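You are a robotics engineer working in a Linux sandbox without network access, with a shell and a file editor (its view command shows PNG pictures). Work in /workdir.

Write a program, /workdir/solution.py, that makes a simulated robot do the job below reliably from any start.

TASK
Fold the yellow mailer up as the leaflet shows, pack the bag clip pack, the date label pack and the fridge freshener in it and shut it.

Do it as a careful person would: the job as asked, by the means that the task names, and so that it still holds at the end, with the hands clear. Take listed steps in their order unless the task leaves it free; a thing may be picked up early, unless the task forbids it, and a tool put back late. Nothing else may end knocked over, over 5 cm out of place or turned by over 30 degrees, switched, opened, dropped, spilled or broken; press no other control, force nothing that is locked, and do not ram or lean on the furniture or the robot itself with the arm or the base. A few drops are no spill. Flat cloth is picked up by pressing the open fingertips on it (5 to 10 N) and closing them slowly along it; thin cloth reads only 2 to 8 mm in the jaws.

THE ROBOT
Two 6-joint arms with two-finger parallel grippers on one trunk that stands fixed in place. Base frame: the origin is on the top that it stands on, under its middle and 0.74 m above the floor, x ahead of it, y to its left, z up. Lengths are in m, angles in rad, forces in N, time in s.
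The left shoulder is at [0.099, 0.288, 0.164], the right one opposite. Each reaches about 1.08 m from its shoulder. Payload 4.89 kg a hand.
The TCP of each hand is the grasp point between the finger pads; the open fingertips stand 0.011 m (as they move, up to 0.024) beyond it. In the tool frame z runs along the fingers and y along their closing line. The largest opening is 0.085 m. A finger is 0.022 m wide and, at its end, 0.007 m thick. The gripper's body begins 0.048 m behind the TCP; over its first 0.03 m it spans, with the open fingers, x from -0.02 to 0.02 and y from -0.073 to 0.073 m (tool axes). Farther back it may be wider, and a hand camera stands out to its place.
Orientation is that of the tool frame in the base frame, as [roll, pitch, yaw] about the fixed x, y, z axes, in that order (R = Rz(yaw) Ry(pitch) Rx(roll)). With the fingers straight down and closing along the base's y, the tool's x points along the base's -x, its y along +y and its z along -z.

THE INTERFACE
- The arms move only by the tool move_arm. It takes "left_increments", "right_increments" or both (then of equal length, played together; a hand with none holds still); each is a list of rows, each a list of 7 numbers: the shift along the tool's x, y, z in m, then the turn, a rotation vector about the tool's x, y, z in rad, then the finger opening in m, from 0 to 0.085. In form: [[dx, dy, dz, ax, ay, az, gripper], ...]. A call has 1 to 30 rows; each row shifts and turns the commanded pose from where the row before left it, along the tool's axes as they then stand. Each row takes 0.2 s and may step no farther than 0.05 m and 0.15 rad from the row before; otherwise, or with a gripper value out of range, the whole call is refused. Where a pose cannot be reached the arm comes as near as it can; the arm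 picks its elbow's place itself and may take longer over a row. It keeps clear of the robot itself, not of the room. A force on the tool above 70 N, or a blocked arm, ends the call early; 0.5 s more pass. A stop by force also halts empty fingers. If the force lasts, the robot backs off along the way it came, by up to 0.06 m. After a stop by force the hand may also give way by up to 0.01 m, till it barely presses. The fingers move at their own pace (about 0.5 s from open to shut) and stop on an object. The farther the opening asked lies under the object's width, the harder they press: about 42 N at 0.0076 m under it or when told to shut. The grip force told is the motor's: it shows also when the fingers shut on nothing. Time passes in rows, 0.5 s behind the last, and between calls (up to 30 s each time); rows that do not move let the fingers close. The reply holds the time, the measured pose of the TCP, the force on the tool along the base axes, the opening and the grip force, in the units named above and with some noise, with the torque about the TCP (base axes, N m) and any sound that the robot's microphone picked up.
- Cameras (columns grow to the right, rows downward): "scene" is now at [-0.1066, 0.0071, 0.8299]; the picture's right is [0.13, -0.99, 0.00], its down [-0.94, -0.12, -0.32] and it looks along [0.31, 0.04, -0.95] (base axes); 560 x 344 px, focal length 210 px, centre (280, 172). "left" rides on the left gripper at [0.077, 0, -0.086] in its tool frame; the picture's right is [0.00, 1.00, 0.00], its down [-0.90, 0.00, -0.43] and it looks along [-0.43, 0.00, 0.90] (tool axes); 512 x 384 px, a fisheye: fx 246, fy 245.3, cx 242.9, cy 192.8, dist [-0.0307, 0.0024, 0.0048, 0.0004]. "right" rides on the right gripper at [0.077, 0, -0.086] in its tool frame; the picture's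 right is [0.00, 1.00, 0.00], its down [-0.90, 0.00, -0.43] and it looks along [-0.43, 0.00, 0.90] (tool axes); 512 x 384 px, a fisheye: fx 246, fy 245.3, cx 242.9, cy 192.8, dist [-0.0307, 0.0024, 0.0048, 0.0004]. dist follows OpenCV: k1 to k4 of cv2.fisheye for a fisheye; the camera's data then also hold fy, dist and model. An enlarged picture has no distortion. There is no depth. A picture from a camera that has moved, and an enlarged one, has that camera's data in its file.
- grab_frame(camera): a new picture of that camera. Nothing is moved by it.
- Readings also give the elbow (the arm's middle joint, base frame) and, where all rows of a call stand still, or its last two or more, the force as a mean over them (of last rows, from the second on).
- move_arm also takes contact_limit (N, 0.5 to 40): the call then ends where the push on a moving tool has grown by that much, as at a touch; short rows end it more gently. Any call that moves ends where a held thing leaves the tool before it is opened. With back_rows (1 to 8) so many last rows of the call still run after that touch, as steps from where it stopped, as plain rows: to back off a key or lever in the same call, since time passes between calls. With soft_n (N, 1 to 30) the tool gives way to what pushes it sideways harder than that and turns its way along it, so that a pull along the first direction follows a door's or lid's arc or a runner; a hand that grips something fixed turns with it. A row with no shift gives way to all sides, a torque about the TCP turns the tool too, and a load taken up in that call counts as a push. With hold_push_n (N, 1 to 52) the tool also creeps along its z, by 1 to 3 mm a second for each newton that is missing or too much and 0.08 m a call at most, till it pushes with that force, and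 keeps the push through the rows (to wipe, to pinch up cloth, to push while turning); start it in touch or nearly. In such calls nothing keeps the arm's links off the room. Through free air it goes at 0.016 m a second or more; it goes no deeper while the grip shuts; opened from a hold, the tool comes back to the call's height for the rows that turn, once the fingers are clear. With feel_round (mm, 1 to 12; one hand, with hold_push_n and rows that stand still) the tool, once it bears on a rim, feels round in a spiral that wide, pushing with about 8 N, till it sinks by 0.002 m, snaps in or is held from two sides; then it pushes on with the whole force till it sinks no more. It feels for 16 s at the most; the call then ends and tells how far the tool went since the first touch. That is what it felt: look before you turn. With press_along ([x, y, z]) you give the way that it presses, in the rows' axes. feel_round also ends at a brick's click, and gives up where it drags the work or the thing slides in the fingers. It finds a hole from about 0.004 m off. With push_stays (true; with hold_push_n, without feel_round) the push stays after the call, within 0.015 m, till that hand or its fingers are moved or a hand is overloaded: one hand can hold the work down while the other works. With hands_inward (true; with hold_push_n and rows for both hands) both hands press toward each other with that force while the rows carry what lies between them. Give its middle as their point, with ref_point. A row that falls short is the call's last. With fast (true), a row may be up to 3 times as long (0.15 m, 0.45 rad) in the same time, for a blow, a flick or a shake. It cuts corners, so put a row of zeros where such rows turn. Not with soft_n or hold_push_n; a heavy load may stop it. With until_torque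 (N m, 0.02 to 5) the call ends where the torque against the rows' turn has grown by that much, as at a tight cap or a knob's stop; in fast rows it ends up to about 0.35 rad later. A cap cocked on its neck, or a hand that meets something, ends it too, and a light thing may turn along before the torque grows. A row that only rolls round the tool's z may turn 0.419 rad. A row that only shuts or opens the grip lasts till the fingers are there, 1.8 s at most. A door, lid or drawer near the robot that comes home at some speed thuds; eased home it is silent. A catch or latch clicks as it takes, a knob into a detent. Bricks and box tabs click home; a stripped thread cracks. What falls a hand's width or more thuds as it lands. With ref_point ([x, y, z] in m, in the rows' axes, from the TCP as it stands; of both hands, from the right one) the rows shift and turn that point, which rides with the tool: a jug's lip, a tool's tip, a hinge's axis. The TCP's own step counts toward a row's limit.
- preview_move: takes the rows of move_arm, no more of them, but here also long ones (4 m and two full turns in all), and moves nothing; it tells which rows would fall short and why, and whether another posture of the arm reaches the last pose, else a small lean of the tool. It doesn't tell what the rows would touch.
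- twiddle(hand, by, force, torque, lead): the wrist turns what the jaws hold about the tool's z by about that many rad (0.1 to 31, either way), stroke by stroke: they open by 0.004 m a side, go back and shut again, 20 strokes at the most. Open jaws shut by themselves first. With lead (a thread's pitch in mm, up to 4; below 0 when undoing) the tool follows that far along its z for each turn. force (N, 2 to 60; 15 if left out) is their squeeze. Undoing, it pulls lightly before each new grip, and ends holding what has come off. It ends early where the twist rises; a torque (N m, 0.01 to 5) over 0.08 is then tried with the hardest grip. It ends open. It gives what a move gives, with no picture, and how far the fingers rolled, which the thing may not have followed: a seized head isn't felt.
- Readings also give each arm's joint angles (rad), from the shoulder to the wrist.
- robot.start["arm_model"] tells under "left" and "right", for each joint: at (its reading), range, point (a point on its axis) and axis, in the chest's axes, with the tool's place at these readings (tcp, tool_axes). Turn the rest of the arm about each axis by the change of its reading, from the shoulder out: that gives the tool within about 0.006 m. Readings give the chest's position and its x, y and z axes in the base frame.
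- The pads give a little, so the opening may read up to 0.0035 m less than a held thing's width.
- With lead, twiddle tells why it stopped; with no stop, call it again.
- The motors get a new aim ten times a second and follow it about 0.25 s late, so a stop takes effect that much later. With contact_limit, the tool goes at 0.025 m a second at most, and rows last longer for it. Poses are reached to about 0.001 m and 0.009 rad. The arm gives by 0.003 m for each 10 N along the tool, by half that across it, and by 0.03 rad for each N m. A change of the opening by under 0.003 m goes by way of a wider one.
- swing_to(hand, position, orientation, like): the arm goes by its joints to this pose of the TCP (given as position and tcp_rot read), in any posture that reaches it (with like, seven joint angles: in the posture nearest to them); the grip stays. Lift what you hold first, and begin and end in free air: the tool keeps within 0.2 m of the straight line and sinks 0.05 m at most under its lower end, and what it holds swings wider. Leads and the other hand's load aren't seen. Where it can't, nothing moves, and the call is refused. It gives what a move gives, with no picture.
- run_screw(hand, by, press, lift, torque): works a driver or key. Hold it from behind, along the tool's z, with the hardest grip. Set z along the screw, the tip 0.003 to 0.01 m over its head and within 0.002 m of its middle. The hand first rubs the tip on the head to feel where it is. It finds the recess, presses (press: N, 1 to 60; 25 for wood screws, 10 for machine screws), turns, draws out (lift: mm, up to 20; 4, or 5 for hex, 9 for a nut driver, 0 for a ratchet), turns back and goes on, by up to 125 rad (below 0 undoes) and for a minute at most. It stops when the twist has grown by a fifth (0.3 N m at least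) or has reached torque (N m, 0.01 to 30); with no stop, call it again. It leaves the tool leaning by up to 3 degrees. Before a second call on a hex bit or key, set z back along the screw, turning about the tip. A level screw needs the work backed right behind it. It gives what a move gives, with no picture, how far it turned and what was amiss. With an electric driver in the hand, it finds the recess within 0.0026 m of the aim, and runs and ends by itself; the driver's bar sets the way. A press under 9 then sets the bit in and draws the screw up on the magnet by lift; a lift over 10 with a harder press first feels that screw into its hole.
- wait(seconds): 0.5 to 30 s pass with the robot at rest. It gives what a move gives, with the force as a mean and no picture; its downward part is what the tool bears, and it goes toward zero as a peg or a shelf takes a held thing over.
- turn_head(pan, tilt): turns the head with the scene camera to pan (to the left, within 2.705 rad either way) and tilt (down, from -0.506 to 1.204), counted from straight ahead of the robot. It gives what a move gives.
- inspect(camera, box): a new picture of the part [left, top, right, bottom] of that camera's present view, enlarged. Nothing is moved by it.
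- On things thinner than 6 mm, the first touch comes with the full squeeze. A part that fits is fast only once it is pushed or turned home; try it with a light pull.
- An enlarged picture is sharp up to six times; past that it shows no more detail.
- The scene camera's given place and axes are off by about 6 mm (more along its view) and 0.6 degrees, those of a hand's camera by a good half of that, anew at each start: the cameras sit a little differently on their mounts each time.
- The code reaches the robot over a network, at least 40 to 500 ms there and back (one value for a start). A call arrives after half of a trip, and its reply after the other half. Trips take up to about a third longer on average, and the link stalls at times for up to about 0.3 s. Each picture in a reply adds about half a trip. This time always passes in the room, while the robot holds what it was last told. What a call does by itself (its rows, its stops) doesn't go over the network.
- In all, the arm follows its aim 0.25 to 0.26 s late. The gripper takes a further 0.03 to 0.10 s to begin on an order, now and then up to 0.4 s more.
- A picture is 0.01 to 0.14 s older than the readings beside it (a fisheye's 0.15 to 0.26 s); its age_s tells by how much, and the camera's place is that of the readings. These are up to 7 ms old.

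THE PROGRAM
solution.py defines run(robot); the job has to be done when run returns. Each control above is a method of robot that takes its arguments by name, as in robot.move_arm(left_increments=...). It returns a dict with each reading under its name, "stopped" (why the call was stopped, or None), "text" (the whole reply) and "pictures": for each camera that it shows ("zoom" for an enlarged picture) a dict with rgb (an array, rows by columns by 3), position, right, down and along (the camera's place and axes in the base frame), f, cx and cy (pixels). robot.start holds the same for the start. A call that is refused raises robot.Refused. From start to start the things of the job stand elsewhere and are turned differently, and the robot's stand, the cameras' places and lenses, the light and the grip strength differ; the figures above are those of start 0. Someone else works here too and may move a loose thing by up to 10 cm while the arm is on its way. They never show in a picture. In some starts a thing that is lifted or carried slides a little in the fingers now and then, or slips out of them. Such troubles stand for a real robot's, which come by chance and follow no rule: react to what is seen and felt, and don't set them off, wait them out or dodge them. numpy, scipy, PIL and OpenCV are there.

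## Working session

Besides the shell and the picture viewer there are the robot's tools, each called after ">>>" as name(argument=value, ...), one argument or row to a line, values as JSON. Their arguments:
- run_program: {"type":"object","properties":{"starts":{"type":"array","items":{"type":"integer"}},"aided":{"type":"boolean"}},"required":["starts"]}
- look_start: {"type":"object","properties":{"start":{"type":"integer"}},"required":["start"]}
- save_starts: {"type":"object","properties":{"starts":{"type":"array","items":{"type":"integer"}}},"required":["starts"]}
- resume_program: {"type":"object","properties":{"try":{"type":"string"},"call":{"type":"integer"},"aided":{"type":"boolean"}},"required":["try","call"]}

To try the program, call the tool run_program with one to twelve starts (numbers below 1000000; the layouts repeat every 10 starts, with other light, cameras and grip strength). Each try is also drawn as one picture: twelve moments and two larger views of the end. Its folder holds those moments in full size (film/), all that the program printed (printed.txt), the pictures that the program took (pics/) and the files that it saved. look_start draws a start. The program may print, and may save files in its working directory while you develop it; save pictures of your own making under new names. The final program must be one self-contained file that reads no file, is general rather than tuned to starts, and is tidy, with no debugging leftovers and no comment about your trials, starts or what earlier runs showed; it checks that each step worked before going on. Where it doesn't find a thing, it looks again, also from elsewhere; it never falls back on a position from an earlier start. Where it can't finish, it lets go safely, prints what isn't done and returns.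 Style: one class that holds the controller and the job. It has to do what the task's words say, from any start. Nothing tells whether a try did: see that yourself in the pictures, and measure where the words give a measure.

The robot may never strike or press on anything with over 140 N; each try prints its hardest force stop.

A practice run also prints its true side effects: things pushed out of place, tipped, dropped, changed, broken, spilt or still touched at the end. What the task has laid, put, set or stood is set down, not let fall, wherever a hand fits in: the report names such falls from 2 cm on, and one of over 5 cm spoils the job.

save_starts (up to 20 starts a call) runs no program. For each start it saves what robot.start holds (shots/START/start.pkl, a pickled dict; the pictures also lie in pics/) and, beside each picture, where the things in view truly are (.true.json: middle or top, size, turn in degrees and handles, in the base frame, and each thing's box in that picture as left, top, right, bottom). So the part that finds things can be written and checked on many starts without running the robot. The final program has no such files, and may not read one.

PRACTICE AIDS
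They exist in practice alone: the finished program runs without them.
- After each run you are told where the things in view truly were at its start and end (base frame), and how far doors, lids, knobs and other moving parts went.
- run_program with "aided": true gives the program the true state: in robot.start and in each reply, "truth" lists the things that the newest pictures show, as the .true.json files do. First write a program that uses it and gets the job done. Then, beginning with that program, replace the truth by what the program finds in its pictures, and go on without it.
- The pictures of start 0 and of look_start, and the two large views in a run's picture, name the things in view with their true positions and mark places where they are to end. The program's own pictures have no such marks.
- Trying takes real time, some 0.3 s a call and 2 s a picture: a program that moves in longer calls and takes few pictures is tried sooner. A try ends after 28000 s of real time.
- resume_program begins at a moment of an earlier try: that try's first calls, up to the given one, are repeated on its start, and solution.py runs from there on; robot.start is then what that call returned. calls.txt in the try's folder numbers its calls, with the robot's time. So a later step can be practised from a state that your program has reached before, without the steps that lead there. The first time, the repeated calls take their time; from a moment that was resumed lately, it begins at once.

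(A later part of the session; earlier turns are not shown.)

```bash
cd /workdir && cat dev/dbg.py; cat src/60_job.py
```

```text
import os, pickle, copy, sys, time
np.set_printoptions(precision=4, suppress=True, linewidth=200)
LOG = open('log.txt', 'w'); STATES = open('state.pkl', 'wb')
def log(*a): print(*a, file=LOG, flush=True)
START = int(os.path.basename(os.getcwd()).split('start')[-1].split('_')[0]) if 'start' in os.getcwd() else int(os.environ.get('START', 5))
TABLES = {0:(-.33,.39,-.62,.72),1:(-.38,.34,-.58,.77),2:(-.33,.39,-.63,.72),3:(-.33,.39,-.63,.72),4:(-.33,.39,-.63,.72),9:(-.38,.34,-.67,.68),
          5:(-.10,.61,-.72,.62),6:(-.10,.62,-.82,.53),7:(-.14,.58,-.87,.48),8:(-.10,.62,-.82,.53)}
LEAF={0:(-.06,.443,81),1:(-.073,.51,78),2:(-.072,.425,80.5),3:(-.055,.43,84),4:(-.075,.48,79.5),9:(-.068,.40,84),5:(.334,-.43,259),6:(.373,-.478,258),7:(.253,-.595,256),8:(.35,-.548,259.5)}
def crease_key(n):
    w = n.split()[2:]
    s = {'right': 1, 'left': -1}.get(w[0])
    if s is None: return {'front wall': 'front', 'back wall': 'back', 'lid': 'lid', 'tuck flap': 'flap'}.get(' '.join(w))
    return ({'outer wall': 'outer', 'wall top': 'top', 'inner wall': 'inner', 'front ear': 'front ear', 'back ear': 'back ear', 'lid wing': 'wing'}[' '.join(w[1:])], s)
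def short(k): return k if isinstance(k, str) else ('R' if k[1] > 0 else 'L') + ''.join(x[0] for x in k[0].split()) + ('' if ' ' in k[0] else k[0][1:3])
class Spy:
    def __init__(s, r): s.r = r; s.last = {}
    def __getattr__(s, n):
        f = getattr(s.r, n)
        if n not in ('grab_frame', 'inspect'): return f
        def g(**k): s.last = f(**k); return s.last
        return g
class Dev(MailerJob):
    KEEP = 'aim opening place creases packs room table'.split()
    verbose = True
    def __init__(s, robot):
        super().__init__(Spy(robot)); s.S = {}; s.n = 0
    def truth_room(s):
        sys.path.insert(0, '/workdir/dev'); from room import room_points
        s.table = TABLES[START % 10]; s.walls = (min(s.table[0], -.3), s.table[1] + (.005 if s.table[1] > .5 else .45))
        face = leaflet_face(np.linspace(-0.215, 0.215, 12), np.linspace(0.005, 0.31, 8))
        s.room = placed(np.concatenate([face, face[::2] * (1, -0.25, 1) + (0, 0.195, 0)]), LEAF[START % 10])
    def resume(s, run):
        S = {}; f = open('/workdir/runs/%s/state.pkl' % run, 'rb')
        try:
            while True: k, v = pickle.load(f); S[k] = v
        except EOFError: pass
        k = min(S, key=lambda t: abs(t - s.reply['clock']))
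        log('resumed', k, s.reply['clock']); s.__dict__.update(S[k]); s.read(s.robot.start); s.overview = s.view('scene')
    def save(s):
        pickle.dump((s.reply['clock'], s.state()), STATES); STATES.flush()
    def mark(s, name):
        s.save(); log('#### MARK', name, 'clock', s.reply['clock'])
    def loc(s, p): return turn(UP, -s.place[2]) @ (p - (s.place[0], s.place[1], 0))
    def move(s, paths, step=0.045, goes_on=3, **o):
        if goes_on < 3: log('   (going on)')
        r = super().move(paths, step, goes_on, **o)
        import traceback; caller = [f.name for f in traceback.extract_stack()[::-1] if f.name not in ('move', 'go', 'go_both', 'follow')][0]
        if s.verbose or r:
            for h, poses in paths.items():
                p, R = s.measured(h); M = turn(UP, -s.place[2])
                snd = [l for l in s.reply['text'].split('\n') if not l.startswith(('left', 'right', 'clock', 'chest', 'head', 'truth', 'stops so far', 'stopped'))]
                log('%.1f' % s.reply['clock'], caller, h[0], np.round(s.loc(p) * 1000).astype(int), 'e', np.round(M @ (p - poses[-1][0]) * 1000, 1), 'F', np.round(M @ s.force(h)).astype(int),
                    'w%.1f' % (s.reply[h + '_gripper_width'] * 1000) + ('/%.0fN' % s.reply[s.real(h) + '_grip_force'] if 1.5 < s.reply[s.real(h) + '_grip_force'] and s.reply[h + '_gripper_width'] > .0008 else ''), ('H%s' % np.round(M @ s.force(OTHER[h])).astype(int) if len(paths) == 1 and np.linalg.norm(s.force(OTHER[h])) > 2 else ''), (str(r)[15:300 if s.n < 1 else 60] if r else ''), *[x[:120] for x in snd], *([s.reply['text'].split('out of reach')[1][:220]] if r == 'out of reach' else []))
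        s.n += bool(r); s.save()
        return r
    def parking(s, name, free):
        r = super().parking(name, free); log('PARK', name, r); return r
    def drag_pack(s, name, free):
        a = s.packs[name].copy(); super().drag_pack(name, free); log('PARK drag', name, a, s.packs.get(name))
    def stroke(s, route):
        r = super().stroke(route); log('STROKE', s.place, len(r['left']), len(route), [(np.round(s.loc(p[0][0]) * 1000), p[0][1][0, 2].round(1)) for p in r.values()]); return r
    def plan(s, hand, pose):
        try: return super().plan(hand, pose)
        except Failed:
            scene = (max(pose[2], s.opening[hand]), s.arm(OTHER[hand]), s.obstacles())
            pickle.dump((hand, pose, s.state(), {k: v for k, v in s.reply.items() if k[:4] in ('left', 'righ')}), open('noway%d.pkl' % len(s.dead_ends), 'wb'))
            for p in (s.aim[hand], pose):
                q = joints_for(hand, *p[:2]); log('  NOWAY', hand, p[0].round(3), p[1][:, 2].round(2), 'q', None if q is None else q.round(2), (s.clearances(hand, q, *scene) * 1000).round(), 'other', s.aim[OTHER[hand]][0].round(2))
            raise
    frozen = False
    def take_aim(s, h):
        if not s.frozen: super().take_aim(h)
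    def note(s, *a):
        import traceback; log('  note', *a, [f.name for f in traceback.extract_tb(a[-1].__traceback__)][1:] if isinstance(a[-1], Exception) else '')
    def truth(s, *cams):
        T = {}
        for c in cams:
            for t in map(s.mirror_truth, s.robot.grab_frame(camera=s.real(c)).get('truth', [])): T[t['name']] = t
        return T
    def show(s, T, tag):
        o = []
        for n, t in T.items():
            if 'now' in t and abs(t['now']) > 1.4: o.append('%s=%.0f' % (short(crease_key(n)), t['now']))
            elif n == 'yellow mailer': o.insert(0, 'M%s/%s/t%s' % (np.round(s.loc(np.array(t['centre'])) * 1000), t['yaw'], t['tilt']))
        log('  TRUTH', tag, *o)
    def check(s, tag, *cams):
        if CHECKS and 'truth' in s.robot.start: s.show(s.truth(*(cams or ('left', 'right'))), tag)
    T = {}; shots = []; count = 0
    def mirror_truth(s, t):
        if not s.mirrored: return t
        t = dict(t); t['name'] = t['name'].replace('left', '@').replace('right', 'left').replace('@', 'right')
        if 'centre' in t: t['centre'] = t['centre'] * MIRROR
        if 'yaw' in t: t['yaw'] = round((-t['yaw']) % 360 - 180, 1)
        return t
    def picture(s, camera, box):
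        pic = super().picture(camera, box)
        for t in map(s.mirror_truth, s.robot.last.get('truth', [])): Dev.T[t['name']] = t
        Dev.shots.append((camera, {**pic, 'rgb': cv2.imencode('.png', pic['rgb'])[1]}, {k: v for k, v in s.reply.items() if k[:4] in ('left', 'righ')}, dict(s.opening), box))
        return pic
    def state(s): return copy.deepcopy({k: v for k, v in s.__dict__.items() if k not in ('robot', 'reply', 'S', 'n', 'random', 'overview', 'verbose', 'look_around')})
    def record(s, kind, f, *a):
        outer = (Dev.T, Dev.shots); Dev.T, Dev.shots = {}, []; before = s.state(); Dev.count += 1; number = Dev.count; t = time.process_time()
        try: return f(*a)
        finally:
            os.makedirs('looks', exist_ok=True)
            pickle.dump(dict(kind=kind, args=a, before=before, after=s.state(), shots=Dev.shots, truth=Dev.T, clock=s.reply['clock']), open('looks/%03d_%s.pkl' % (number, kind), 'wb'))
            s.report(kind, number, a, before, time.process_time() - t)
    def true_place(s, T):
        m = T['yellow mailer']; yaw = m['yaw']
        return np.array([m['centre'][0], m['centre'][1], s.place[2] + (yaw - s.place[2] + 180) % 360 - 180])
    def report(s, kind, number, a, before, cpu):
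        T = Dev.T; o = []
        if kind in ('locate', 'calibrate', 'confirm') and 'yellow mailer' in T:
            e = (s.place - s.true_place(T)) * (1000, 1000, 1); o.append('err %s' % e.round(1))
            bad = {crease_key(n): t['now'] for n, t in T.items() if 'now' in t and abs(t['now'] - s.creases[crease_key(n)]) > 2.5}
            o += ['%s%+.0f' % (short(k), s.creases[k] - v) for k, v in bad.items()]
            if GUARD and kind == 'locate':
                if np.abs(e / ((3.5, 3.5, 2) if s.calibrated else (10, 10, 3))).max() > 1: s.place = s.true_place(T); o.append('OVERRIDE place')
                for k, v in bad.items():
                    if abs(v - s.creases[k]) > 6: s.creases[k] = v; o.append('OVERRIDE ' + short(k))
        if kind in ('survey', 'find_packs', 'look_at_pack'):
            for n in PACKS if kind != 'look_at_pack' else a[1:]:
                if n in T and n in s.packs: e = s.packs[n] - (*T[n]['centre'][:2], T[n]['yaw']); o.append('%s %s' % (n[:3], np.round([e[0] * 1000, e[1] * 1000, (e[2] + 90) % 180 - 90], 1)))
                elif n not in s.packed: o.append(n[:3] + (' ?' if n in s.packs else ' NOT FOUND'))
        if kind == 'survey': o += [np.round(s.table, 2), np.round(s.walls, 2), s.room[:1]]
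        if kind == 'calibrate': o += [(c, np.round(m * (1000, 1000, 1000, 1, 1, 1), 1)) for c, m in s.mounts.items()]
        log('  LOOK', number, kind, 'clock', s.reply['clock'], 'pics', len(Dev.shots), 'cpu %.0f' % cpu, *s.last, *o); s.last = ()
        if kind == 'locate':
            if T: s.show(T, 'locate')
            else: log('  SEEN', s.place, *['%s=%.0f' % (short(k), v) for k, v in s.creases.items() if abs(v) > 1.4])
        s.save()
    last = ()
    def fit(s, *a):
        r = super().fit(*a); s.last = ['share %.2f' % r.share] + ['%s~%.1f' % (short(k), r.spread[k]) for k in s.loose]; return r
    def locate(s, trust=0.07): return s.record('locate', super().locate, trust)
    def confirm(s): return s.record('confirm', super().confirm)
    def calibrate(s): return s.record('calibrate', super().calibrate)
    def find_packs(s): return s.record('find_packs', super().find_packs)
    def look_at_pack(s, *a): return s.record('look_at_pack', super().look_at_pack, *a)
    def spot_packs(s, views, names):
        r = super().spot_packs(views, names)
        log('  spot', len(views), [(n[:3], s.packs[n].round(3), match(views, pack_template(n), s.packs[n][None])[0].round(1)) for n in names if n in s.packs]); return r
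    def find_leaflet(s, views):
        r = super().find_leaflet(views); log('  leaflet', r); return r
    def find_table(s, views, far):
        pickle.dump(dict(shots=Dev.shots, truth=Dev.T, far=far), open('survey.pkl', 'wb')); return super().find_table(views, far)
    stage = 0
    def persist(s, stage, *a):
        Dev.called = getattr(Dev, 'called', -1) + 1
        if Dev.called < s.stage: return
        if Dev.called > UNTIL: raise SystemExit
        s.stage = Dev.called; s.mark('%d %s %s' % (Dev.called, stage.__name__, a))
        return super().persist(stage, *a)
    def seed(s):
        s.truth_room()
        d = pickle.load(open('/workdir/dev/layouts.pkl', 'rb'))[START % 10]
        s.place = np.array(d['yellow mailer']); s.packs = {n: np.array(d.get(n, (.195, .426, 0))) for n in PACKS}
        if s.room[:, 1].sum() > 0:
            s.mirrored = True; s.room = s.room * MIRROR; s.table = (*s.table[:2], -s.table[3], -s.table[2]); s.begin(s.robot.now)
            s.place = s.place * (1, -1, -1) - (0, 0, 180); s.packs = {n: p * (1, -1, -1) for n, p in s.packs.items()}


def run(robot):
    j = Dev(robot)
    try: main(j)
    except SystemExit: log('STOPPED AS ASKED')
    except Exception as e:
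        import traceback; log('FAIL', repr(e), [(f.name, f.lineno) for f in traceback.extract_tb(e.__traceback__)][1:]); print('FAIL', repr(e))

    # ---- The job ----

    def lay_out(self):
        self.slide_blank()
        self.calibrate()

    def withdraw(self):
        """Let go of everything and take both hands clear, one after the other if they are in each other's way."""
        self.draw_back()
        for hand in ("right", "left", "right"):
            with suppress(NoWay):
                self.make_way(OTHER[hand])

    def persist(self, stage, *arguments):
        """Do a stage; where a step of it goes wrong, draw back, look again and go on from what is seen."""
        reason = None
        for tries in range(8):
            try:
                if isinstance(reason, NoWay) or tries in (3, 6):
                    self.withdraw()
                if tries:
                    self.draw_back()
                    if stage != self.survey:
                        self.locate(trust=0.01)
                return stage(*arguments)
            except (Failed, self.robot.Refused) as trouble:
                reason = trouble
                self.note("RETRY", trouble)
        raise Failed(reason)

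    def run(self):
        stages = [("finding the things", self.survey), ("laying the blank out", self.lay_out),
                  ("the front wall", self.front_wall), ("the back wall", self.back_wall),
                  ("the first side wall", self.side_wall, 1), ("bending the lid back", self.bend_lid_back),
                  ("the second side wall", self.side_wall, -1),
                  *[(f"packing the {name}", self.pack_in, name) for name in PACKS], ("shutting the lid", self.shut)]
        try:
            while stages:
                self.persist(*stages[0][1:])
                stages.pop(0)
            print("The mailer is folded, packed and shut.")
        except Failed as trouble:
            print(f"Not done: {', '.join(stage[0] for stage in stages)} ({trouble}).")
        for _ in range(3):
            with suppress(Failed, self.robot.Refused):
                return self.withdraw()
        print("Not done: taking the hands clear.")
```

```bash
cd /workdir && cat src/07_sight.py src/10_motion.py
```

```text
def projected(view, points):
    """Column and row of points in a picture."""
    local = (points - view.position) @ view.axes
    radius = np.hypot(local[..., 0], local[..., 1]) + 1e-9
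    bent = np.interp(np.arctan2(radius, local[..., 2]), *view.lens)
    return view.centre + view.focal * local[..., :2] * (bent / radius)[..., None]


def pixels_at(view, points):
    pixels = np.clip(projected(view, points), 0, np.array(view.kinds.shape[::-1]) - 1).astype(int)
    return pixels[..., 1], pixels[..., 0]


def kinds_at(view, points):
    """What a picture shows at these points."""
    return view.kinds[pixels_at(view, points)]


def make_view(picture, robot_parts):
    """A picture with its lens, how yellow each pixel is, and what kind of thing each pixel shows."""
    angles = np.linspace(0, 1.5, 1500)
    radii = angles * np.polyval([*picture["dist"][::-1], 1], angles ** 2) if "dist" in picture else np.tan(angles)
    view = SimpleNamespace(position=np.array(picture["position"], float), lens=(angles, radii),
                           axes=np.column_stack([picture[way] for way in ("right", "down", "along")]),
                           focal=np.array([picture["f"], picture.get("fy", picture["f"])]),
                           centre=np.array([picture["cx"], picture["cy"]]))
    rgb = cv2.GaussianBlur(picture["rgb"].astype(np.float32), (0, 0), 0.7)
    height, width = rgb.shape[:2]
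    flat = (np.stack(np.meshgrid(np.arange(2, width, 4), np.arange(2, height, 4)), -1) - view.centre) / view.focal
    radius = np.linalg.norm(flat, axis=-1, keepdims=True) + 1e-9
    angle = np.interp(radius, radii, angles)
    rays = (np.concatenate([flat / radius * np.sin(angle), np.cos(angle)], -1) @ view.axes.T).reshape(-1, 3)
    ends = view.position + rays * np.clip(view.position[2] / np.maximum(-rays[:, 2:], 1e-3), 0.01, 1.5)
    hidden = capsule_gaps((np.broadcast_to(view.position, ends.shape), ends, np.zeros(len(ends))), robot_parts).min(1) < 0.002
    hidden |= angle.ravel() > (1.05 if "dist" in picture else 1.5)
    near = ~hidden & (ends[:, 2] < 1e-6) & (np.abs(ends[:, :2] - (0.13, 0)) < (0.21, 0.5)).all(1)

    red, green, blue = np.moveaxis(rgb, -1, 0)
    light = red + green + blue + 20
    blueness = (blue - red) / light
    samples = np.column_stack([part[2::4, 2::4].ravel() for part in (blueness, light)])
    samples = samples[near & (samples[:, 0] > 0)]
    table_blueness, table_light = np.median(samples, 0) if len(samples) > 30 else (0.14, 350)
    view.logs = np.log(rgb + 25)
    view.yellow = (red + green) / 2 - blue
    view.dark = light < 0.42 * table_light
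    view.kinds = np.select(
        [cv2.resize(hidden.reshape(flat.shape[:2]).astype(np.uint8), (width, height), interpolation=cv2.INTER_NEAREST) > 0,
         (blueness < -0.17) & (green - blue > 0.4 * (red - blue)) & (red > green),
         (red - green > 0.09 * light) & (green - blue < 0.3 * (red - blue)),
         green - np.maximum(red, blue) > 0.03 * light,
         (blueness > table_blueness + 0.11) & (green - red < 0.62 * (blue - red)),
         (blueness > min(0.42 * table_blueness, table_blueness - 0.075)) & (light < min(1.7 * table_light, 0.35 * table_light + 510)),
         light > min(1.2 * table_light, 700)],
        [HIDDEN, YELLOW, RED, GREEN, BLUE, TABLE, WHITE], GREY)
    view.kinds[[0, -1]] = view.kinds[:, [0, -1]] = HIDDEN
    return view


def template(*parts):
    """Points of a thing, each with what it counts to see each kind of thing there. parts: (points, {kind: gain})."""
    return (np.concatenate([points for points, _ in parts]),
            np.concatenate([np.tile([gains.get(kind, 0) for kind in range(8)], (len(points), 1)) / len(points) for points, gains in parts]))


def grid(*axes_values):
    return np.reshape(np.meshgrid(*axes_values, indexing="ij"), (len(axes_values), -1)).T


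def at_places(points, places):
    spot = places[:, :1] + 1j * places[:, 1:2] + np.exp(1j * np.radians(places[:, 2:])) * (points[:, 0] + 1j * points[:, 1])
    return np.stack([spot.real, spot.imag, np.broadcast_to(points[:, 2], spot.shape)], -1)


def match(views, thing, places):
    """How well the pictures show a thing at each of these places."""
    (points, gains), scores = thing, []
    for some in np.array_split(places, len(places) * len(points) // 100000 + 1):
        moved = at_places(points, some)
        scores.append(sum(gains[np.arange(len(points)), kinds_at(view, moved)].sum(1) for view in views))
    return np.concatenate(scores)


def match_closely(view, name, places):
    """How well a picture from near by shows a pack at each of these places, mostly by contrasts, which hold in any light."""
    length, width, height = PACKS[name]

    def colour(along, across):
        points = grid(np.outer(along, (length, -length)).ravel(), np.outer(across, (width, -width)).ravel(), [height])
        return view.logs[pixels_at(view, at_places(points, places))].mean(1)

    stripes, band, beside = (colour([0.07, 0.2, 0.33, 0.46], across) for across in ([0.24, 0.45], [0.15], [0.56, 0.62]))
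    ends, beyond = (colour(along, [0.04, 0.13]) for along in ([0.43, 0.48], [0.52, 0.57]))
    return ((band - stripes + 0.7 * (ends - beyond)).mean(1) + (stripes - (band + beside) / 2) @ PACK_TINTS[name]
            + 0.4 * match([view], pack_template(name), places))


def best_match(views, thing, places, step, rate=match):
    """The score and the place at which a thing fits best, refined from the best of places that are step apart."""
    found = []
    for place in places[np.argsort(-rate(views, thing, places))[:4]]:
        for share in (0.5, 0.25, 0.12, 0.06):
            around = place + grid(*[np.arange(-2, 3)] * 3) * step * share
            scores = rate(views, thing, around)
            place = around[scores >= scores.max() - 1e-9].mean(0)
        found.append((scores.max(), place))
    return max(found, key=lambda each: each[0], default=(0.0, None))


def pack_template(name):
    """The top of a pack: a white stripe with print on it between two coloured ones."""
    length, width, height = PACKS[name]
    along, own = np.linspace(-0.47, 0.47, 13) * length, PACK_COLOURS[name]
    others = {YELLOW: -1, RED: -1, GREEN: -1, BLUE: -1, TABLE: -0.2 if own == BLUE else -1}
    rim = outline_points(np.array([(1, 1), (-1, 1), (-1, -1), (1, -1)]) * (length / 2 + 0.005, width / 2 + 0.005), 0.008)
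    return template((grid(along, np.array([-0.43, -0.25, 0.25, 0.43]) * width, [height]), {**others, own: 0.9}),
                    (grid(along, np.array([-0.13, 0, 0.13]) * width, [height]), {**others, own: -0.1, WHITE: 0.8, GREY: 0.3}),
                    (np.column_stack([rim, np.full(len(rim), height)]), {TABLE: 0.2, YELLOW: 0.2, WHITE: -0.6}),
                    (grid(np.array([-0.6, -0.54, 0.54, 0.6]) * length, np.array([-0.13, 0.13]) * width, [height]), {WHITE: -0.6}))


def blank_template():
    inside = cKDTree(FLAT_POINTS)
    around = grid(np.arange(-0.28, 0.29, 0.02), np.arange(-0.16, 0.34, 0.02), [0])
    around = around[np.abs(inside.query(around)[0] - 0.027) < 0.008]
    return template((FLAT_POINTS[::6], {YELLOW: 1, TABLE: -1, WHITE: -1, GREY: -0.3}), (around, {YELLOW: -1}))


def leaflet_face(across, up):
    """Points on the leaflet, which leans back on its prop."""
    lean = np.radians(LEAFLET_LEAN)
    return grid(across, up) @ [(1, 0, 0), (0, np.sin(lean), np.cos(lean))]


def leaflet_template():
    columns, rows = np.array([-0.135, 0, 0.135]), np.array([0.05, 0.14, 0.23])
    drawings = leaflet_face(np.r_[columns - 0.012, columns + 0.012], np.r_[rows - 0.008, rows + 0.008])
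    paper = np.concatenate([leaflet_face([-0.203, -0.068, 0.068, 0.203], rows + 0.04), leaflet_face(np.linspace(-0.2, 0.2, 7), [0.006, 0.29])])
    return template((drawings, {YELLOW: 1.6, WHITE: -0.1, GREY: 0.1, TABLE: -1}), (paper, {WHITE: 0.4, GREY: 0.2, YELLOW: -1, TABLE: -1}),
                    (grid(np.linspace(-0.2, 0.2, 7), [-0.012], [0]), {TABLE: 0.3, WHITE: -0.3}))


def blank_rim():
    """Points along the edges of all panels: panel, point, way along the edge, way out, and whether the card is cut there."""
    rows = []
    for number, (_, _, _, outline) in enumerate(PANELS.values()):
        corners = np.column_stack([outline, np.zeros(len(outline))])
        for a, b in zip(corners, np.roll(corners, -1, 0)):
            along, count = unit(b - a), int(np.linalg.norm(b - a) / 0.008)
            out = cross(along, UP) * np.sign(cross(along, UP) @ (a - corners.mean(0)))
            rows += [(number, a + (b - a) * (i + 0.5) / count, along, out) for i in range(count)]
    panel, point, along, out = map(np.array, zip(*rows))
    return panel, point, along, out, ~on_panels(np.repeat((point + 0.0015 * out)[:, None], len(PANELS), 1)).any(1)


def on_panels(points):
    """For points of the flat blank, one for each panel in every row, whether each lies on its panel."""
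    pixels = np.clip((points[..., :2] + 0.32) * 2000, 0, 1279).astype(int)
    return PANEL_MAP[pixels[..., 1], pixels[..., 0]] == np.arange(len(PANELS))


def panel_map():
    picture = np.full((1280, 1280), 255, np.uint8)
    for number, (_, _, _, outline) in enumerate(PANELS.values()):
        cv2.fillConvexPoly(picture, ((np.array(outline) + 0.32) * 2000).astype(np.int32), number)
    return picture


def panels_met(origin, points, rotations, shifts):
    """For the ray to each point: at how many times the point's distance it meets each panel, if it does."""
    start = np.einsum("pij,pi->pj", rotations, origin - shifts)
    ways = ((points - origin) @ rotations).transpose(1, 0, 2)
    times = -start[:, 2] / (ways[..., 2] + 1e-12)
    return np.where(on_panels(start + times[..., None] * ways) & (times > 0), times, np.inf)


def edges_in(view, place, creases, reach, panels):
    """Look for the card's edges within reach of where they should be.

    For each piece of edge that should show: its panel, its point, the way across it, how far along that way it is
    seen, how clearly, and the size of a pixel there.
    """
    rotations, shifts = map(np.array, zip(*panel_frames(place, creases).values()))
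    panel, point, along, out, cut = (part[panels[RIM[0]]] for part in RIM)
    point, along, out = (np.einsum("nij,nj->ni", rotations[panel], part) for part in (point, along, out))
    normal, ray = rotations[panel, :, 2], point + shifts[panel] - view.position
    distance = np.linalg.norm(ray, axis=1, keepdims=True)
    across = np.cross(along, ray / distance)
    length = np.linalg.norm(across, axis=1, keepdims=True) + 1e-9
    across *= np.sign((across * out).sum(1, keepdims=True)) / length
    pixel, face = distance / view.focal[0], -np.sign((normal * ray).sum(1, keepdims=True)) * normal
    point = view.position + ray + CARD / 2 * np.where(cut[:, None], face, across)
    cut_shows = cut & (-CARD * (face * across).sum(1) > 0.8 * pixel[:, 0])
    inner, outer = (panels_met(view.position, point + side * (1.5 * pixel + 0.001) * across, rotations, shifts) for side in (-1, 1))
    inner[np.arange(len(panel)), panel] = outer[np.arange(len(panel)), panel] = np.inf
    shows = (np.minimum(inner, outer).min(1) > 1) & (cut_shows | np.isinf(outer.min(1))) & (length[:, 0] > 0.35)
    shows &= ((across * out).sum(1) * 0.04 > 3 * pixel[:, 0]) & (distance[:, 0] > 0.06)
    shows &= (kinds_at(view, point[:, None] + np.array([-4, 4])[:, None] * (pixel * across)[:, None]) != HIDDEN).all(1)
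    panel, point, across, pixel = (part[shows] for part in (panel, point, across, pixel))
    if not len(panel):
        return panel, point, across, *np.zeros((3, 0))

    span = reach + 1.5 * pixel
    offsets = span * np.linspace(-1, 1, 25)

    def sample(picture, shift):
        spots = projected(view, point[:, None] + (offsets + shift)[..., None] * across[:, None]).astype(np.float32) - 0.5
        return cv2.remap(picture, spots, None, cv2.INTER_LINEAR)

    half = np.maximum(1.2 * pixel, span / 20)
    inside = sample(view.yellow, -half)
    drop = (inside - sample(view.yellow, half)) / (inside.max(1, keepdims=True).clip(30) + 20) * (inside > 25)
    drop *= sample(view.dark.astype(np.float32), CARD + 3 * pixel) < 0.5
    best = np.argmax((drop * (1 - 0.5 * (offsets / span) ** 2))[:, 1:-1], 1) + 1
    before, peak, after = (drop[np.arange(len(best)), best + i] for i in (-1, 0, 1))
    between = np.clip((after - before) / (2 * np.maximum(2 * peak - before - after, 1e-6)), -1, 1)
    return panel, point, across, span[:, 0] * ((best + between) / 12 - 1), np.clip((peak - 0.15) / 0.25, 0, 1), pixel[:, 0]


def edges_found(views, place, creases, reach, panels):
    """For each piece of edge that should show, how well it does: from 0 to 1."""
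    seen = [edges_in(view, place, creases, reach, panels)[3:] for view in views]
    return np.concatenate([clear / (1 + (off / (0.6 * reach + pixel)) ** 4) for off, clear, pixel in seen])


def table_through(views, place, creases, panels):
    """At how many points well inside these panels the pictures show the table instead."""
    points = np.concatenate([(0.8 * own + 0.2 * own.mean(0)) @ rotation.T + shift for own, (rotation, shift), used
                             in zip(PANEL_POINTS.values(), panel_frames(place, creases).values(), panels) if used])
    return sum((kinds_at(view, points) == TABLE).sum() for view in views)


def edge_equations(view, place, creases, reach, panels):
    """Weighted equations for the changes that would bring the edges to where they are seen.

    Columns: the mailer's place (3), the creases, the camera's shift and turn (6), and the right-hand side.
    """
    panel, point, across, off, clear, pixel = edges_in(view, place, creases, reach, panels)
    frames, columns = panel_frames(place, creases), [across[:, 0], across[:, 1]]
    pivots = [(frames["floor"][1], UP, True)]
    for name, (_, at, way, _) in list(PANELS.items())[1:]:
        rotation, shift = frames[name]
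        pivots.append((rotation @ (*at, 0) + shift, rotation @ (way[1], -way[0], 0), CARRIES[name][panel]))
    columns += [np.radians(np.cross(point - pivot, across) @ axis) * carried for pivot, axis, carried in pivots]
    camera = -np.column_stack([across, np.radians(np.cross(point - view.position, across)).reshape(-1, 3)])
    noise = np.hypot(0.0006, 0.5 * pixel)
    weight = clear / noise / (1 + (off / (0.3 * reach + noise)) ** 2)
    return np.column_stack([*columns, camera, off]) * weight[:, None]


def carries(name, other):
    return other is not None and (name == other or carries(name, PANELS[other][0]))


WORK_AREA = np.concatenate([grid(np.arange(0.15, 0.43, 0.02), np.arange(-0.29, 0.3, 0.02), [0]),
                            grid(np.arange(0.15, 0.35, 0.02), np.arange(0.3, 0.41, 0.02), [0])])
PANEL_MAP = panel_map()
RIM = blank_rim()
CARRIES = {name: np.array([carries(name, other) for other in PANELS]) for name in PANELS}


class MailerJob:
    """The controller of both arms, and the job."""

    def __init__(self, robot):
        self.robot = robot
        self.mirrored = False
        self.begin(robot.start)
< truncated lines 271-293 >
...   raise Failed(trouble)

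    # ---- The robot, seen directly or in the mirror ----

    def begin(self, reply):
        self.read(reply)
        self.aim = {hand: self.measured(hand) for hand in HANDS}
        self.opening = {hand: min(0.085, self.reply[hand + "_gripper_width"]) for hand in HANDS}

    def real(self, name):
        """The robot's own name for a hand or a camera."""
        return OTHER.get(name, name) if self.mirrored else name

    def read(self, reply):
        self.reply = dict(reply)
        for hand in HANDS:
            for name, signs in (("position", MIRROR), ("tcp_rot", -MIRROR), ("wrist_force", MIRROR), ("gripper_width", 1), ("joint angles", 1)):
                self.reply[f"{hand}_{name}"] = np.multiply(reply[f"{self.real(hand)}_{name}"], signs if self.mirrored else 1)

    def send(self, rows, options):
        signs = MIRROR if self.mirrored else np.ones(3)
        given = {self.real(hand) + "_increments": (own * np.r_[signs, signs * signs[1], 1]).tolist() for hand, own in rows.items()}
        given.update({name: (value * signs).tolist() if name == "press_along" else value for name, value in options.items()})
        self.read(self.robot.move_arm(**given))

    def picture(self, camera, box):
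        if box is None:
            picture = self.robot.grab_frame(camera=self.real(camera))["pictures"][self.real(camera)]
        else:
            picture = self.robot.inspect(camera=self.real(camera), box=box)["pictures"]["zoom"]
        return {**picture, **{name: picture[name] * MIRROR for name in ("position", "right", "down", "along") if self.mirrored}}

    # ---- Moving ----

    def measured(self, hand):
        tool = Rotation.from_euler("xyz", self.reply[hand + "_tcp_rot"]).as_matrix()
        return np.array(self.reply[hand + "_position"]) + TIP * tool[:, 2], tool

    def force(self, hand):
        return np.array(self.reply[hand + "_wrist_force"])

    def at(self, tip, tool, opening=0.0):
        """A pose given in the mailer's axes, in the base frame."""
        rotation = turn(UP, self.place[2])
        return rotation @ tip + (self.place[0], self.place[1], 0), rotation @ tool, opening

    def rows(self, hand, poses, step):
        """The rows of move_arm that lead through these poses, each with the number of the pose that it leads to."""
        (tip, tool), rows = self.aim[hand], []
        for number, (goal, goal_tool, opening) in enumerate(poses):
            spin = Rotation.from_matrix(tool.T @ goal_tool).as_rotvec()
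            count = int(max(np.linalg.norm(goal - tip) / step, np.linalg.norm(spin) / 0.145)) + 1
            shift, roll = (goal - tip) / count, Rotation.from_rotvec(spin / count).as_matrix()
            for _ in range(count):
                rows.append([*(tool.T @ shift + TIP * (UP - roll[:, 2])), *(spin / count), opening, number])
                tool = tool @ roll
            tip, tool = goal, goal_tool
        return rows

    def move(self, paths, step=0.045, goes_on=3, **options):
        """Lead one hand or both through their poses. Returns why the move ended early, if it did."""
        rows = {hand: self.rows(hand, poses, step) for hand, poses in paths.items()}
        pressing = {hand: self.force(hand)[2] for hand in HANDS if hand not in paths and self.force(hand)[2] > 15}
        count = max(len(own) for own in rows.values())
        for own in rows.values():
            own += [[0.0] * 6 + own[-1][6:]] * (count - len(own))
        trouble, first = None, 0
        for first in range(0, count, 30):
            self.send({hand: np.array(own[first:first + 30])[:, :7] for hand, own in rows.items()}, options)
            self.clicks += self.reply["text"].partition("heard:")[2].partition("\n")[0].count("click")
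            trouble = self.reply["stopped"] or ("out of reach" if "out of reach" in self.reply["text"] else None)
            if trouble:
                break
        for hand, poses in paths.items():
            self.aim[hand], self.opening[hand] = poses[-1][:2], poses[-1][2]
            if trouble or "hold_push_n" in options or np.linalg.norm(self.force(hand)) < 1.8:
                self.take_aim(hand)
        if trouble and len(paths) == 1:
            self.take_aim(OTHER[hand])
        if trouble and "held thing left" in trouble and goes_on and not self.carried:
            # Card that springs off the fingers stops the arms as a lost load would.
            row = min(count - 1, first + int(re.search(r"row (\d+)", trouble + " row 1")[1]) - 1)
            for hand, newtons in pressing.items():
                self.bear_down(hand, newtons)
            return self.move({hand: poses[rows[hand][row][7]:] for hand, poses in paths.items()}, step, goes_on - 1, **options)
        if not trouble and not options and goes_on and max(np.linalg.norm(self.aim[hand][0] - poses[-1][0]) for hand, poses in paths.items()) > 0.004:
            return self.move({hand: poses[-1:] for hand, poses in paths.items()}, step, 0)
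        return trouble

    def take_aim(self, hand):
        """Work out where the arm is told to be from where it is and what it bears."""
        (tip, tool), force = self.measured(hand), self.force(hand)
        if np.linalg.norm(force) > 2.5:
            tip = tip - 0.00015 * (force + tool[:, 2] * (force @ tool[:, 2]))
        self.aim[hand] = (tip, tool)

    def go_both(self, paths, **options):
        trouble = self.move(paths, **options)
        if trouble:
            raise Failed(f"a move was stopped: {trouble}")

    def go(self, hand, *poses, **options):
        self.go_both({hand: poses}, **options)

    def shifted(self, hand, shift, opening=None):
        tip, tool = self.aim[hand]
        return tip + shift, tool, self.opening[hand] if opening is None else opening

    # ---- Finding a free way ----

    def mailer_points(self):
        return np.concatenate([PANEL_POINTS[name] @ rotation.T + shift
                               for name, (rotation, shift) in panel_frames(self.place, self.creases).items()])

    def obstacles(self):
        """Points on the mailer where it stands up from the table, and on the packs."""
        points = self.mailer_points()
        return np.concatenate([points[points[:, 2] > 0.006], *[pack_points(*pack) for pack in self.packs.items()]])

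    def arm(self, hand, pose=None):
        """The capsules of an arm, at a pose or where it is now."""
        if pose is None:
            return arm_at(hand, np.delete(self.reply[hand + "_joint angles"], 2), self.opening[hand])[2]
        q = joints_for(hand, *pose[:2])
        self.expect(q is not None, f"the {self.real(hand)} hand cannot reach its place")
        return arm_at(hand, q, pose[2])[2]

    def wall_gap(self, capsules):
        ahead = np.array(capsules[:2])[..., 0]
        return (np.minimum(ahead - self.walls[0], self.walls[1] - ahead) - capsules[2]).min()

    def clearances(self, hand, q, opening, other, points=()):
        """Room to spare: in the joints, to the arm itself, the mast, the other arm, the leaflet, the walls, the points and the table."""
        if q is None:
            return np.full(8, -1.0)
        arm = arm_at(hand, q, opening, self.carried == hand)[2]
        moving = (arm[0][1:], arm[1][1:], arm[2][1:] - 0.012 * (np.arange(12) == 0))
        reach = UPPER * np.sin(q[1]) + FORE * np.sin(q[1] + q[2]) + WRIST_2 * np.cos(q[1] + q[2] - q[3])
        return np.array([min(0.2 * (np.minimum(q - JOINT_LOW, JOINT_HIGH - q).min() - 0.05), reach - 0.09),
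                         (capsule_gaps(arm, arm) - SELF_MARGIN).min(), capsule_gaps(arm, MAST).min(),
                         (capsule_gaps(arm, other) - OTHER_MARGIN).min(), point_gap(moving, self.room), self.wall_gap(moving),
                         point_gap(moving, points), (np.minimum(moving[0][:, 2], moving[1][:, 2]) - moving[2]).min()])

    def room_for(self, hand, poses, other=None):
        """The least room that an arm has on these poses, not counting the mailer, the packs and the table."""
        other = other or self.arm(OTHER[hand])
        joints = [joints_for(hand, tip, tool) for tip, tool, _ in poses]
        if any(q is None for q in joints) or np.abs(np.diff(joints + joints[-1:], axis=0)).max() > 2.5:
            return -1.0
        return min(self.clearances(hand, q, pose[2], other)[:6].min() for q, pose in zip(joints, poses))

    def plan(self, hand, pose):
        """Joint angles that lead to a pose without touching anything, if need be by a narrower margin."""
        start, goal = joints_for(hand, *self.aim[hand]), joints_for(hand, *pose[:2])
        if start is None or goal is None:
            raise NoWay(f"the {self.real(hand)} hand cannot reach its place")
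        for caution in (1.0, 0.5):
            way = self.free_way(hand, start, goal, max(pose[2], self.opening[hand]), caution)
            if way:
                return way
        self.dead_ends.append((hand, pose[0]))
        raise NoWay(f"there is no free way for the {self.real(hand)} hand")

    def free_way(self, hand, start, goal, opening, caution):
        scene = (opening, self.arm(OTHER[hand]), self.obstacles())
        wanted = caution * np.array([0.0, 0.006, 0.025, 0.03, 0.025, 0.025, 0.025, 0.035])
        ends = [(q, np.minimum(self.clearances(hand, q, *scene) - 0.002, wanted)) for q in (start, goal)]
        known = {}

        def free(q):
            needed = np.min([least + 0.12 * caution ** 2 * max(0, joint_distance(q, end) - 0.03) for end, least in ends] + [wanted], axis=0)
            return np.all(self.clearances(hand, q, *scene) >= needed)

        def joined(a, b):
            key, count = (*a, *b), int(joint_distance(a, b) / 0.015) + 1
            if key not in known:
                known[key] = free(b) and all(free(a + (b - a) * (i + 1) / count) for i in self.random.permutation(count - 1))
            return known[key]

        def raised(q, height, upright):
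            tip, tool, _ = arm_at(hand, q)
            if upright:
                tip, tool = tip - 0.1 * tool[:, 2] * (1, 1, 0), axes(-UP, tool[:, 0] - tool[2, 0] * np.sign(tool[2, 2]) * tool[:, 2])
            higher = joints_for(hand, np.array([tip[0], tip[1], max(height, tip[2])]), tool)
            return q if higher is None or abs(higher[5] - q[5]) > 1.5 else higher

        over = [[start, raised(start, height, first), raised(goal, height, second), goal]
                for height in (0.12, 0.2, 0.3, 0.38) for first in (False, True) for second in (False, True)]
        for x, y, z in ((0.30, 0.22, 0.33), (0.36, 0.33, 0.33)):
            aside = joints_for(hand, np.array([x, y if hand == "left" else -y, z]), axes(-UP, -X))
            aside[5] = (start[5] + goal[5]) / 2
            over += [[start, raised(start, first, False), aside, raised(goal, second, False), goal]
                     for first in (0.12, 0.25) for second in (0.12, 0.25)]
        for radius, z in ((0.29, 0.2), (0.25, 0.42)):
            drawn_in = joints_for("right", SHOULDER * (1, 1, 0) + (radius, 0, z), axes(-UP, -X))
            over += [[start, raised(start, height, False), *[np.r_[q[0], drawn_in[1:5], q[5]] for q in (start, goal)],
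                      raised(goal, height, False), goal] for height in (0.12, 0.25)]
        for way in [[start, goal]] + sorted(over, key=way_length):
            if all(joined(a, b) for a, b in zip(way, way[1:])):
                return self.shortened(way, joined)
        ways = [way for way in (self.search(hand, start, goal, joined) for _ in range(3)) if way]
        return min((self.shortened(way, joined) for way in ways), key=way_length, default=None)

    def search(self, hand, start, goal, joined):
        """Grow two trees of free ways till they meet."""
        trees = [[[start]], [[goal]]]
        for attempt in range(300):
            own, other = trees[attempt % 2], trees[1 - attempt % 2]
            kind, near = self.random.random(), own[self.random.integers(len(own))][-1]
            if kind < 0.3:
                sample = joints_for(hand, self.random.uniform((0.2, -0.5, 0.15), (0.45, 0.5, 0.5)), axes(-UP, -X))
                if sample is not None:
                    sample[5] = start[5] + (goal[5] - start[5]) * self.random.random()
            elif kind < 0.7:
                tip, tool, _ = arm_at(hand, near)
                sample = joints_for(hand, tip + self.random.normal((0, 0, 0.08), 0.05), tool)
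            else:
                sample = start + (goal - start) * self.random.random(6) + self.random.normal(0, 0.4, 6)
            if sample is None:
                continue
            branch = min(own, key=lambda way: joint_distance(way[-1], sample))
            if joined(branch[-1], sample):
                own.append(branch + [sample])
                for twig in sorted(other, key=lambda way: joint_distance(way[-1], sample))[:2]:
                    if joined(sample, twig[-1]):
                        return (own[-1] + twig[::-1])[::-1 if attempt % 2 else 1]
        return None

    def shortened(self, way, joined):
        for _ in range(20 * (len(way) > 2)):
            i, j = sorted(self.random.integers(len(way) - 1, size=2))
            a, b = (way[k] + (way[k + 1] - way[k]) * self.random.random() for k in (i, j))
            if i < j and joined(a, b):
                way = way[:i + 1] + [a, b] + way[j + 1:]
        return way

    def travel(self, hand, pose):
        """Go to a pose through free air, and ease into it."""
        way = self.plan(hand, pose)
        dense = np.concatenate([np.linspace(a, b, int(np.abs(b - a).max() / 0.02) + 1, endpoint=False)
                                for a, b in zip(way, way[1:])] + [way[-1:]])
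        places = [arm_at(hand, q)[:2] for q in dense]
        cost = np.cumsum([0] + [max(np.linalg.norm(b[0] - a[0]) / 0.036,
                                    Rotation.from_matrix(a[1].T @ b[1]).magnitude() / 0.115)
                                for a, b in zip(places, places[1:])])
        marks = [*np.arange(0.5, cost[-1] - 0.9, 1.0), max(0, cost[-1] - 0.6), max(0, cost[-1] - 0.15)]
        poses = [(*places[i], pose[2]) for i in np.searchsorted(cost, marks)]
        self.go(hand, *poses, pose, pose)

    def make_way(self, hand, wait=None):
        """Send the other hand to where it waits."""
        wait = wait or self.rest_poses(OTHER[hand])[0]
        if np.linalg.norm(wait[0] - self.aim[OTHER[hand]][0]) > 0.02:
            if capsule_gaps(self.arm(OTHER[hand], wait), self.arm(hand)).min() < 0.03:
                self.travel(hand, self.rest_poses(hand)[0])
            self.travel(OTHER[hand], wait)

    def approach(self, poses):
        """Bring both hands to their poses, the one first whose place is free."""
        def gap(hand):
            return capsule_gaps(self.arm(hand, poses[hand]), self.arm(OTHER[hand])).min()

        first = max(HANDS, key=gap)
        if gap(first) < 0.03:
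            self.make_way(first)
        for hand in (first, OTHER[first]):
            self.travel(hand, poses[hand])
```

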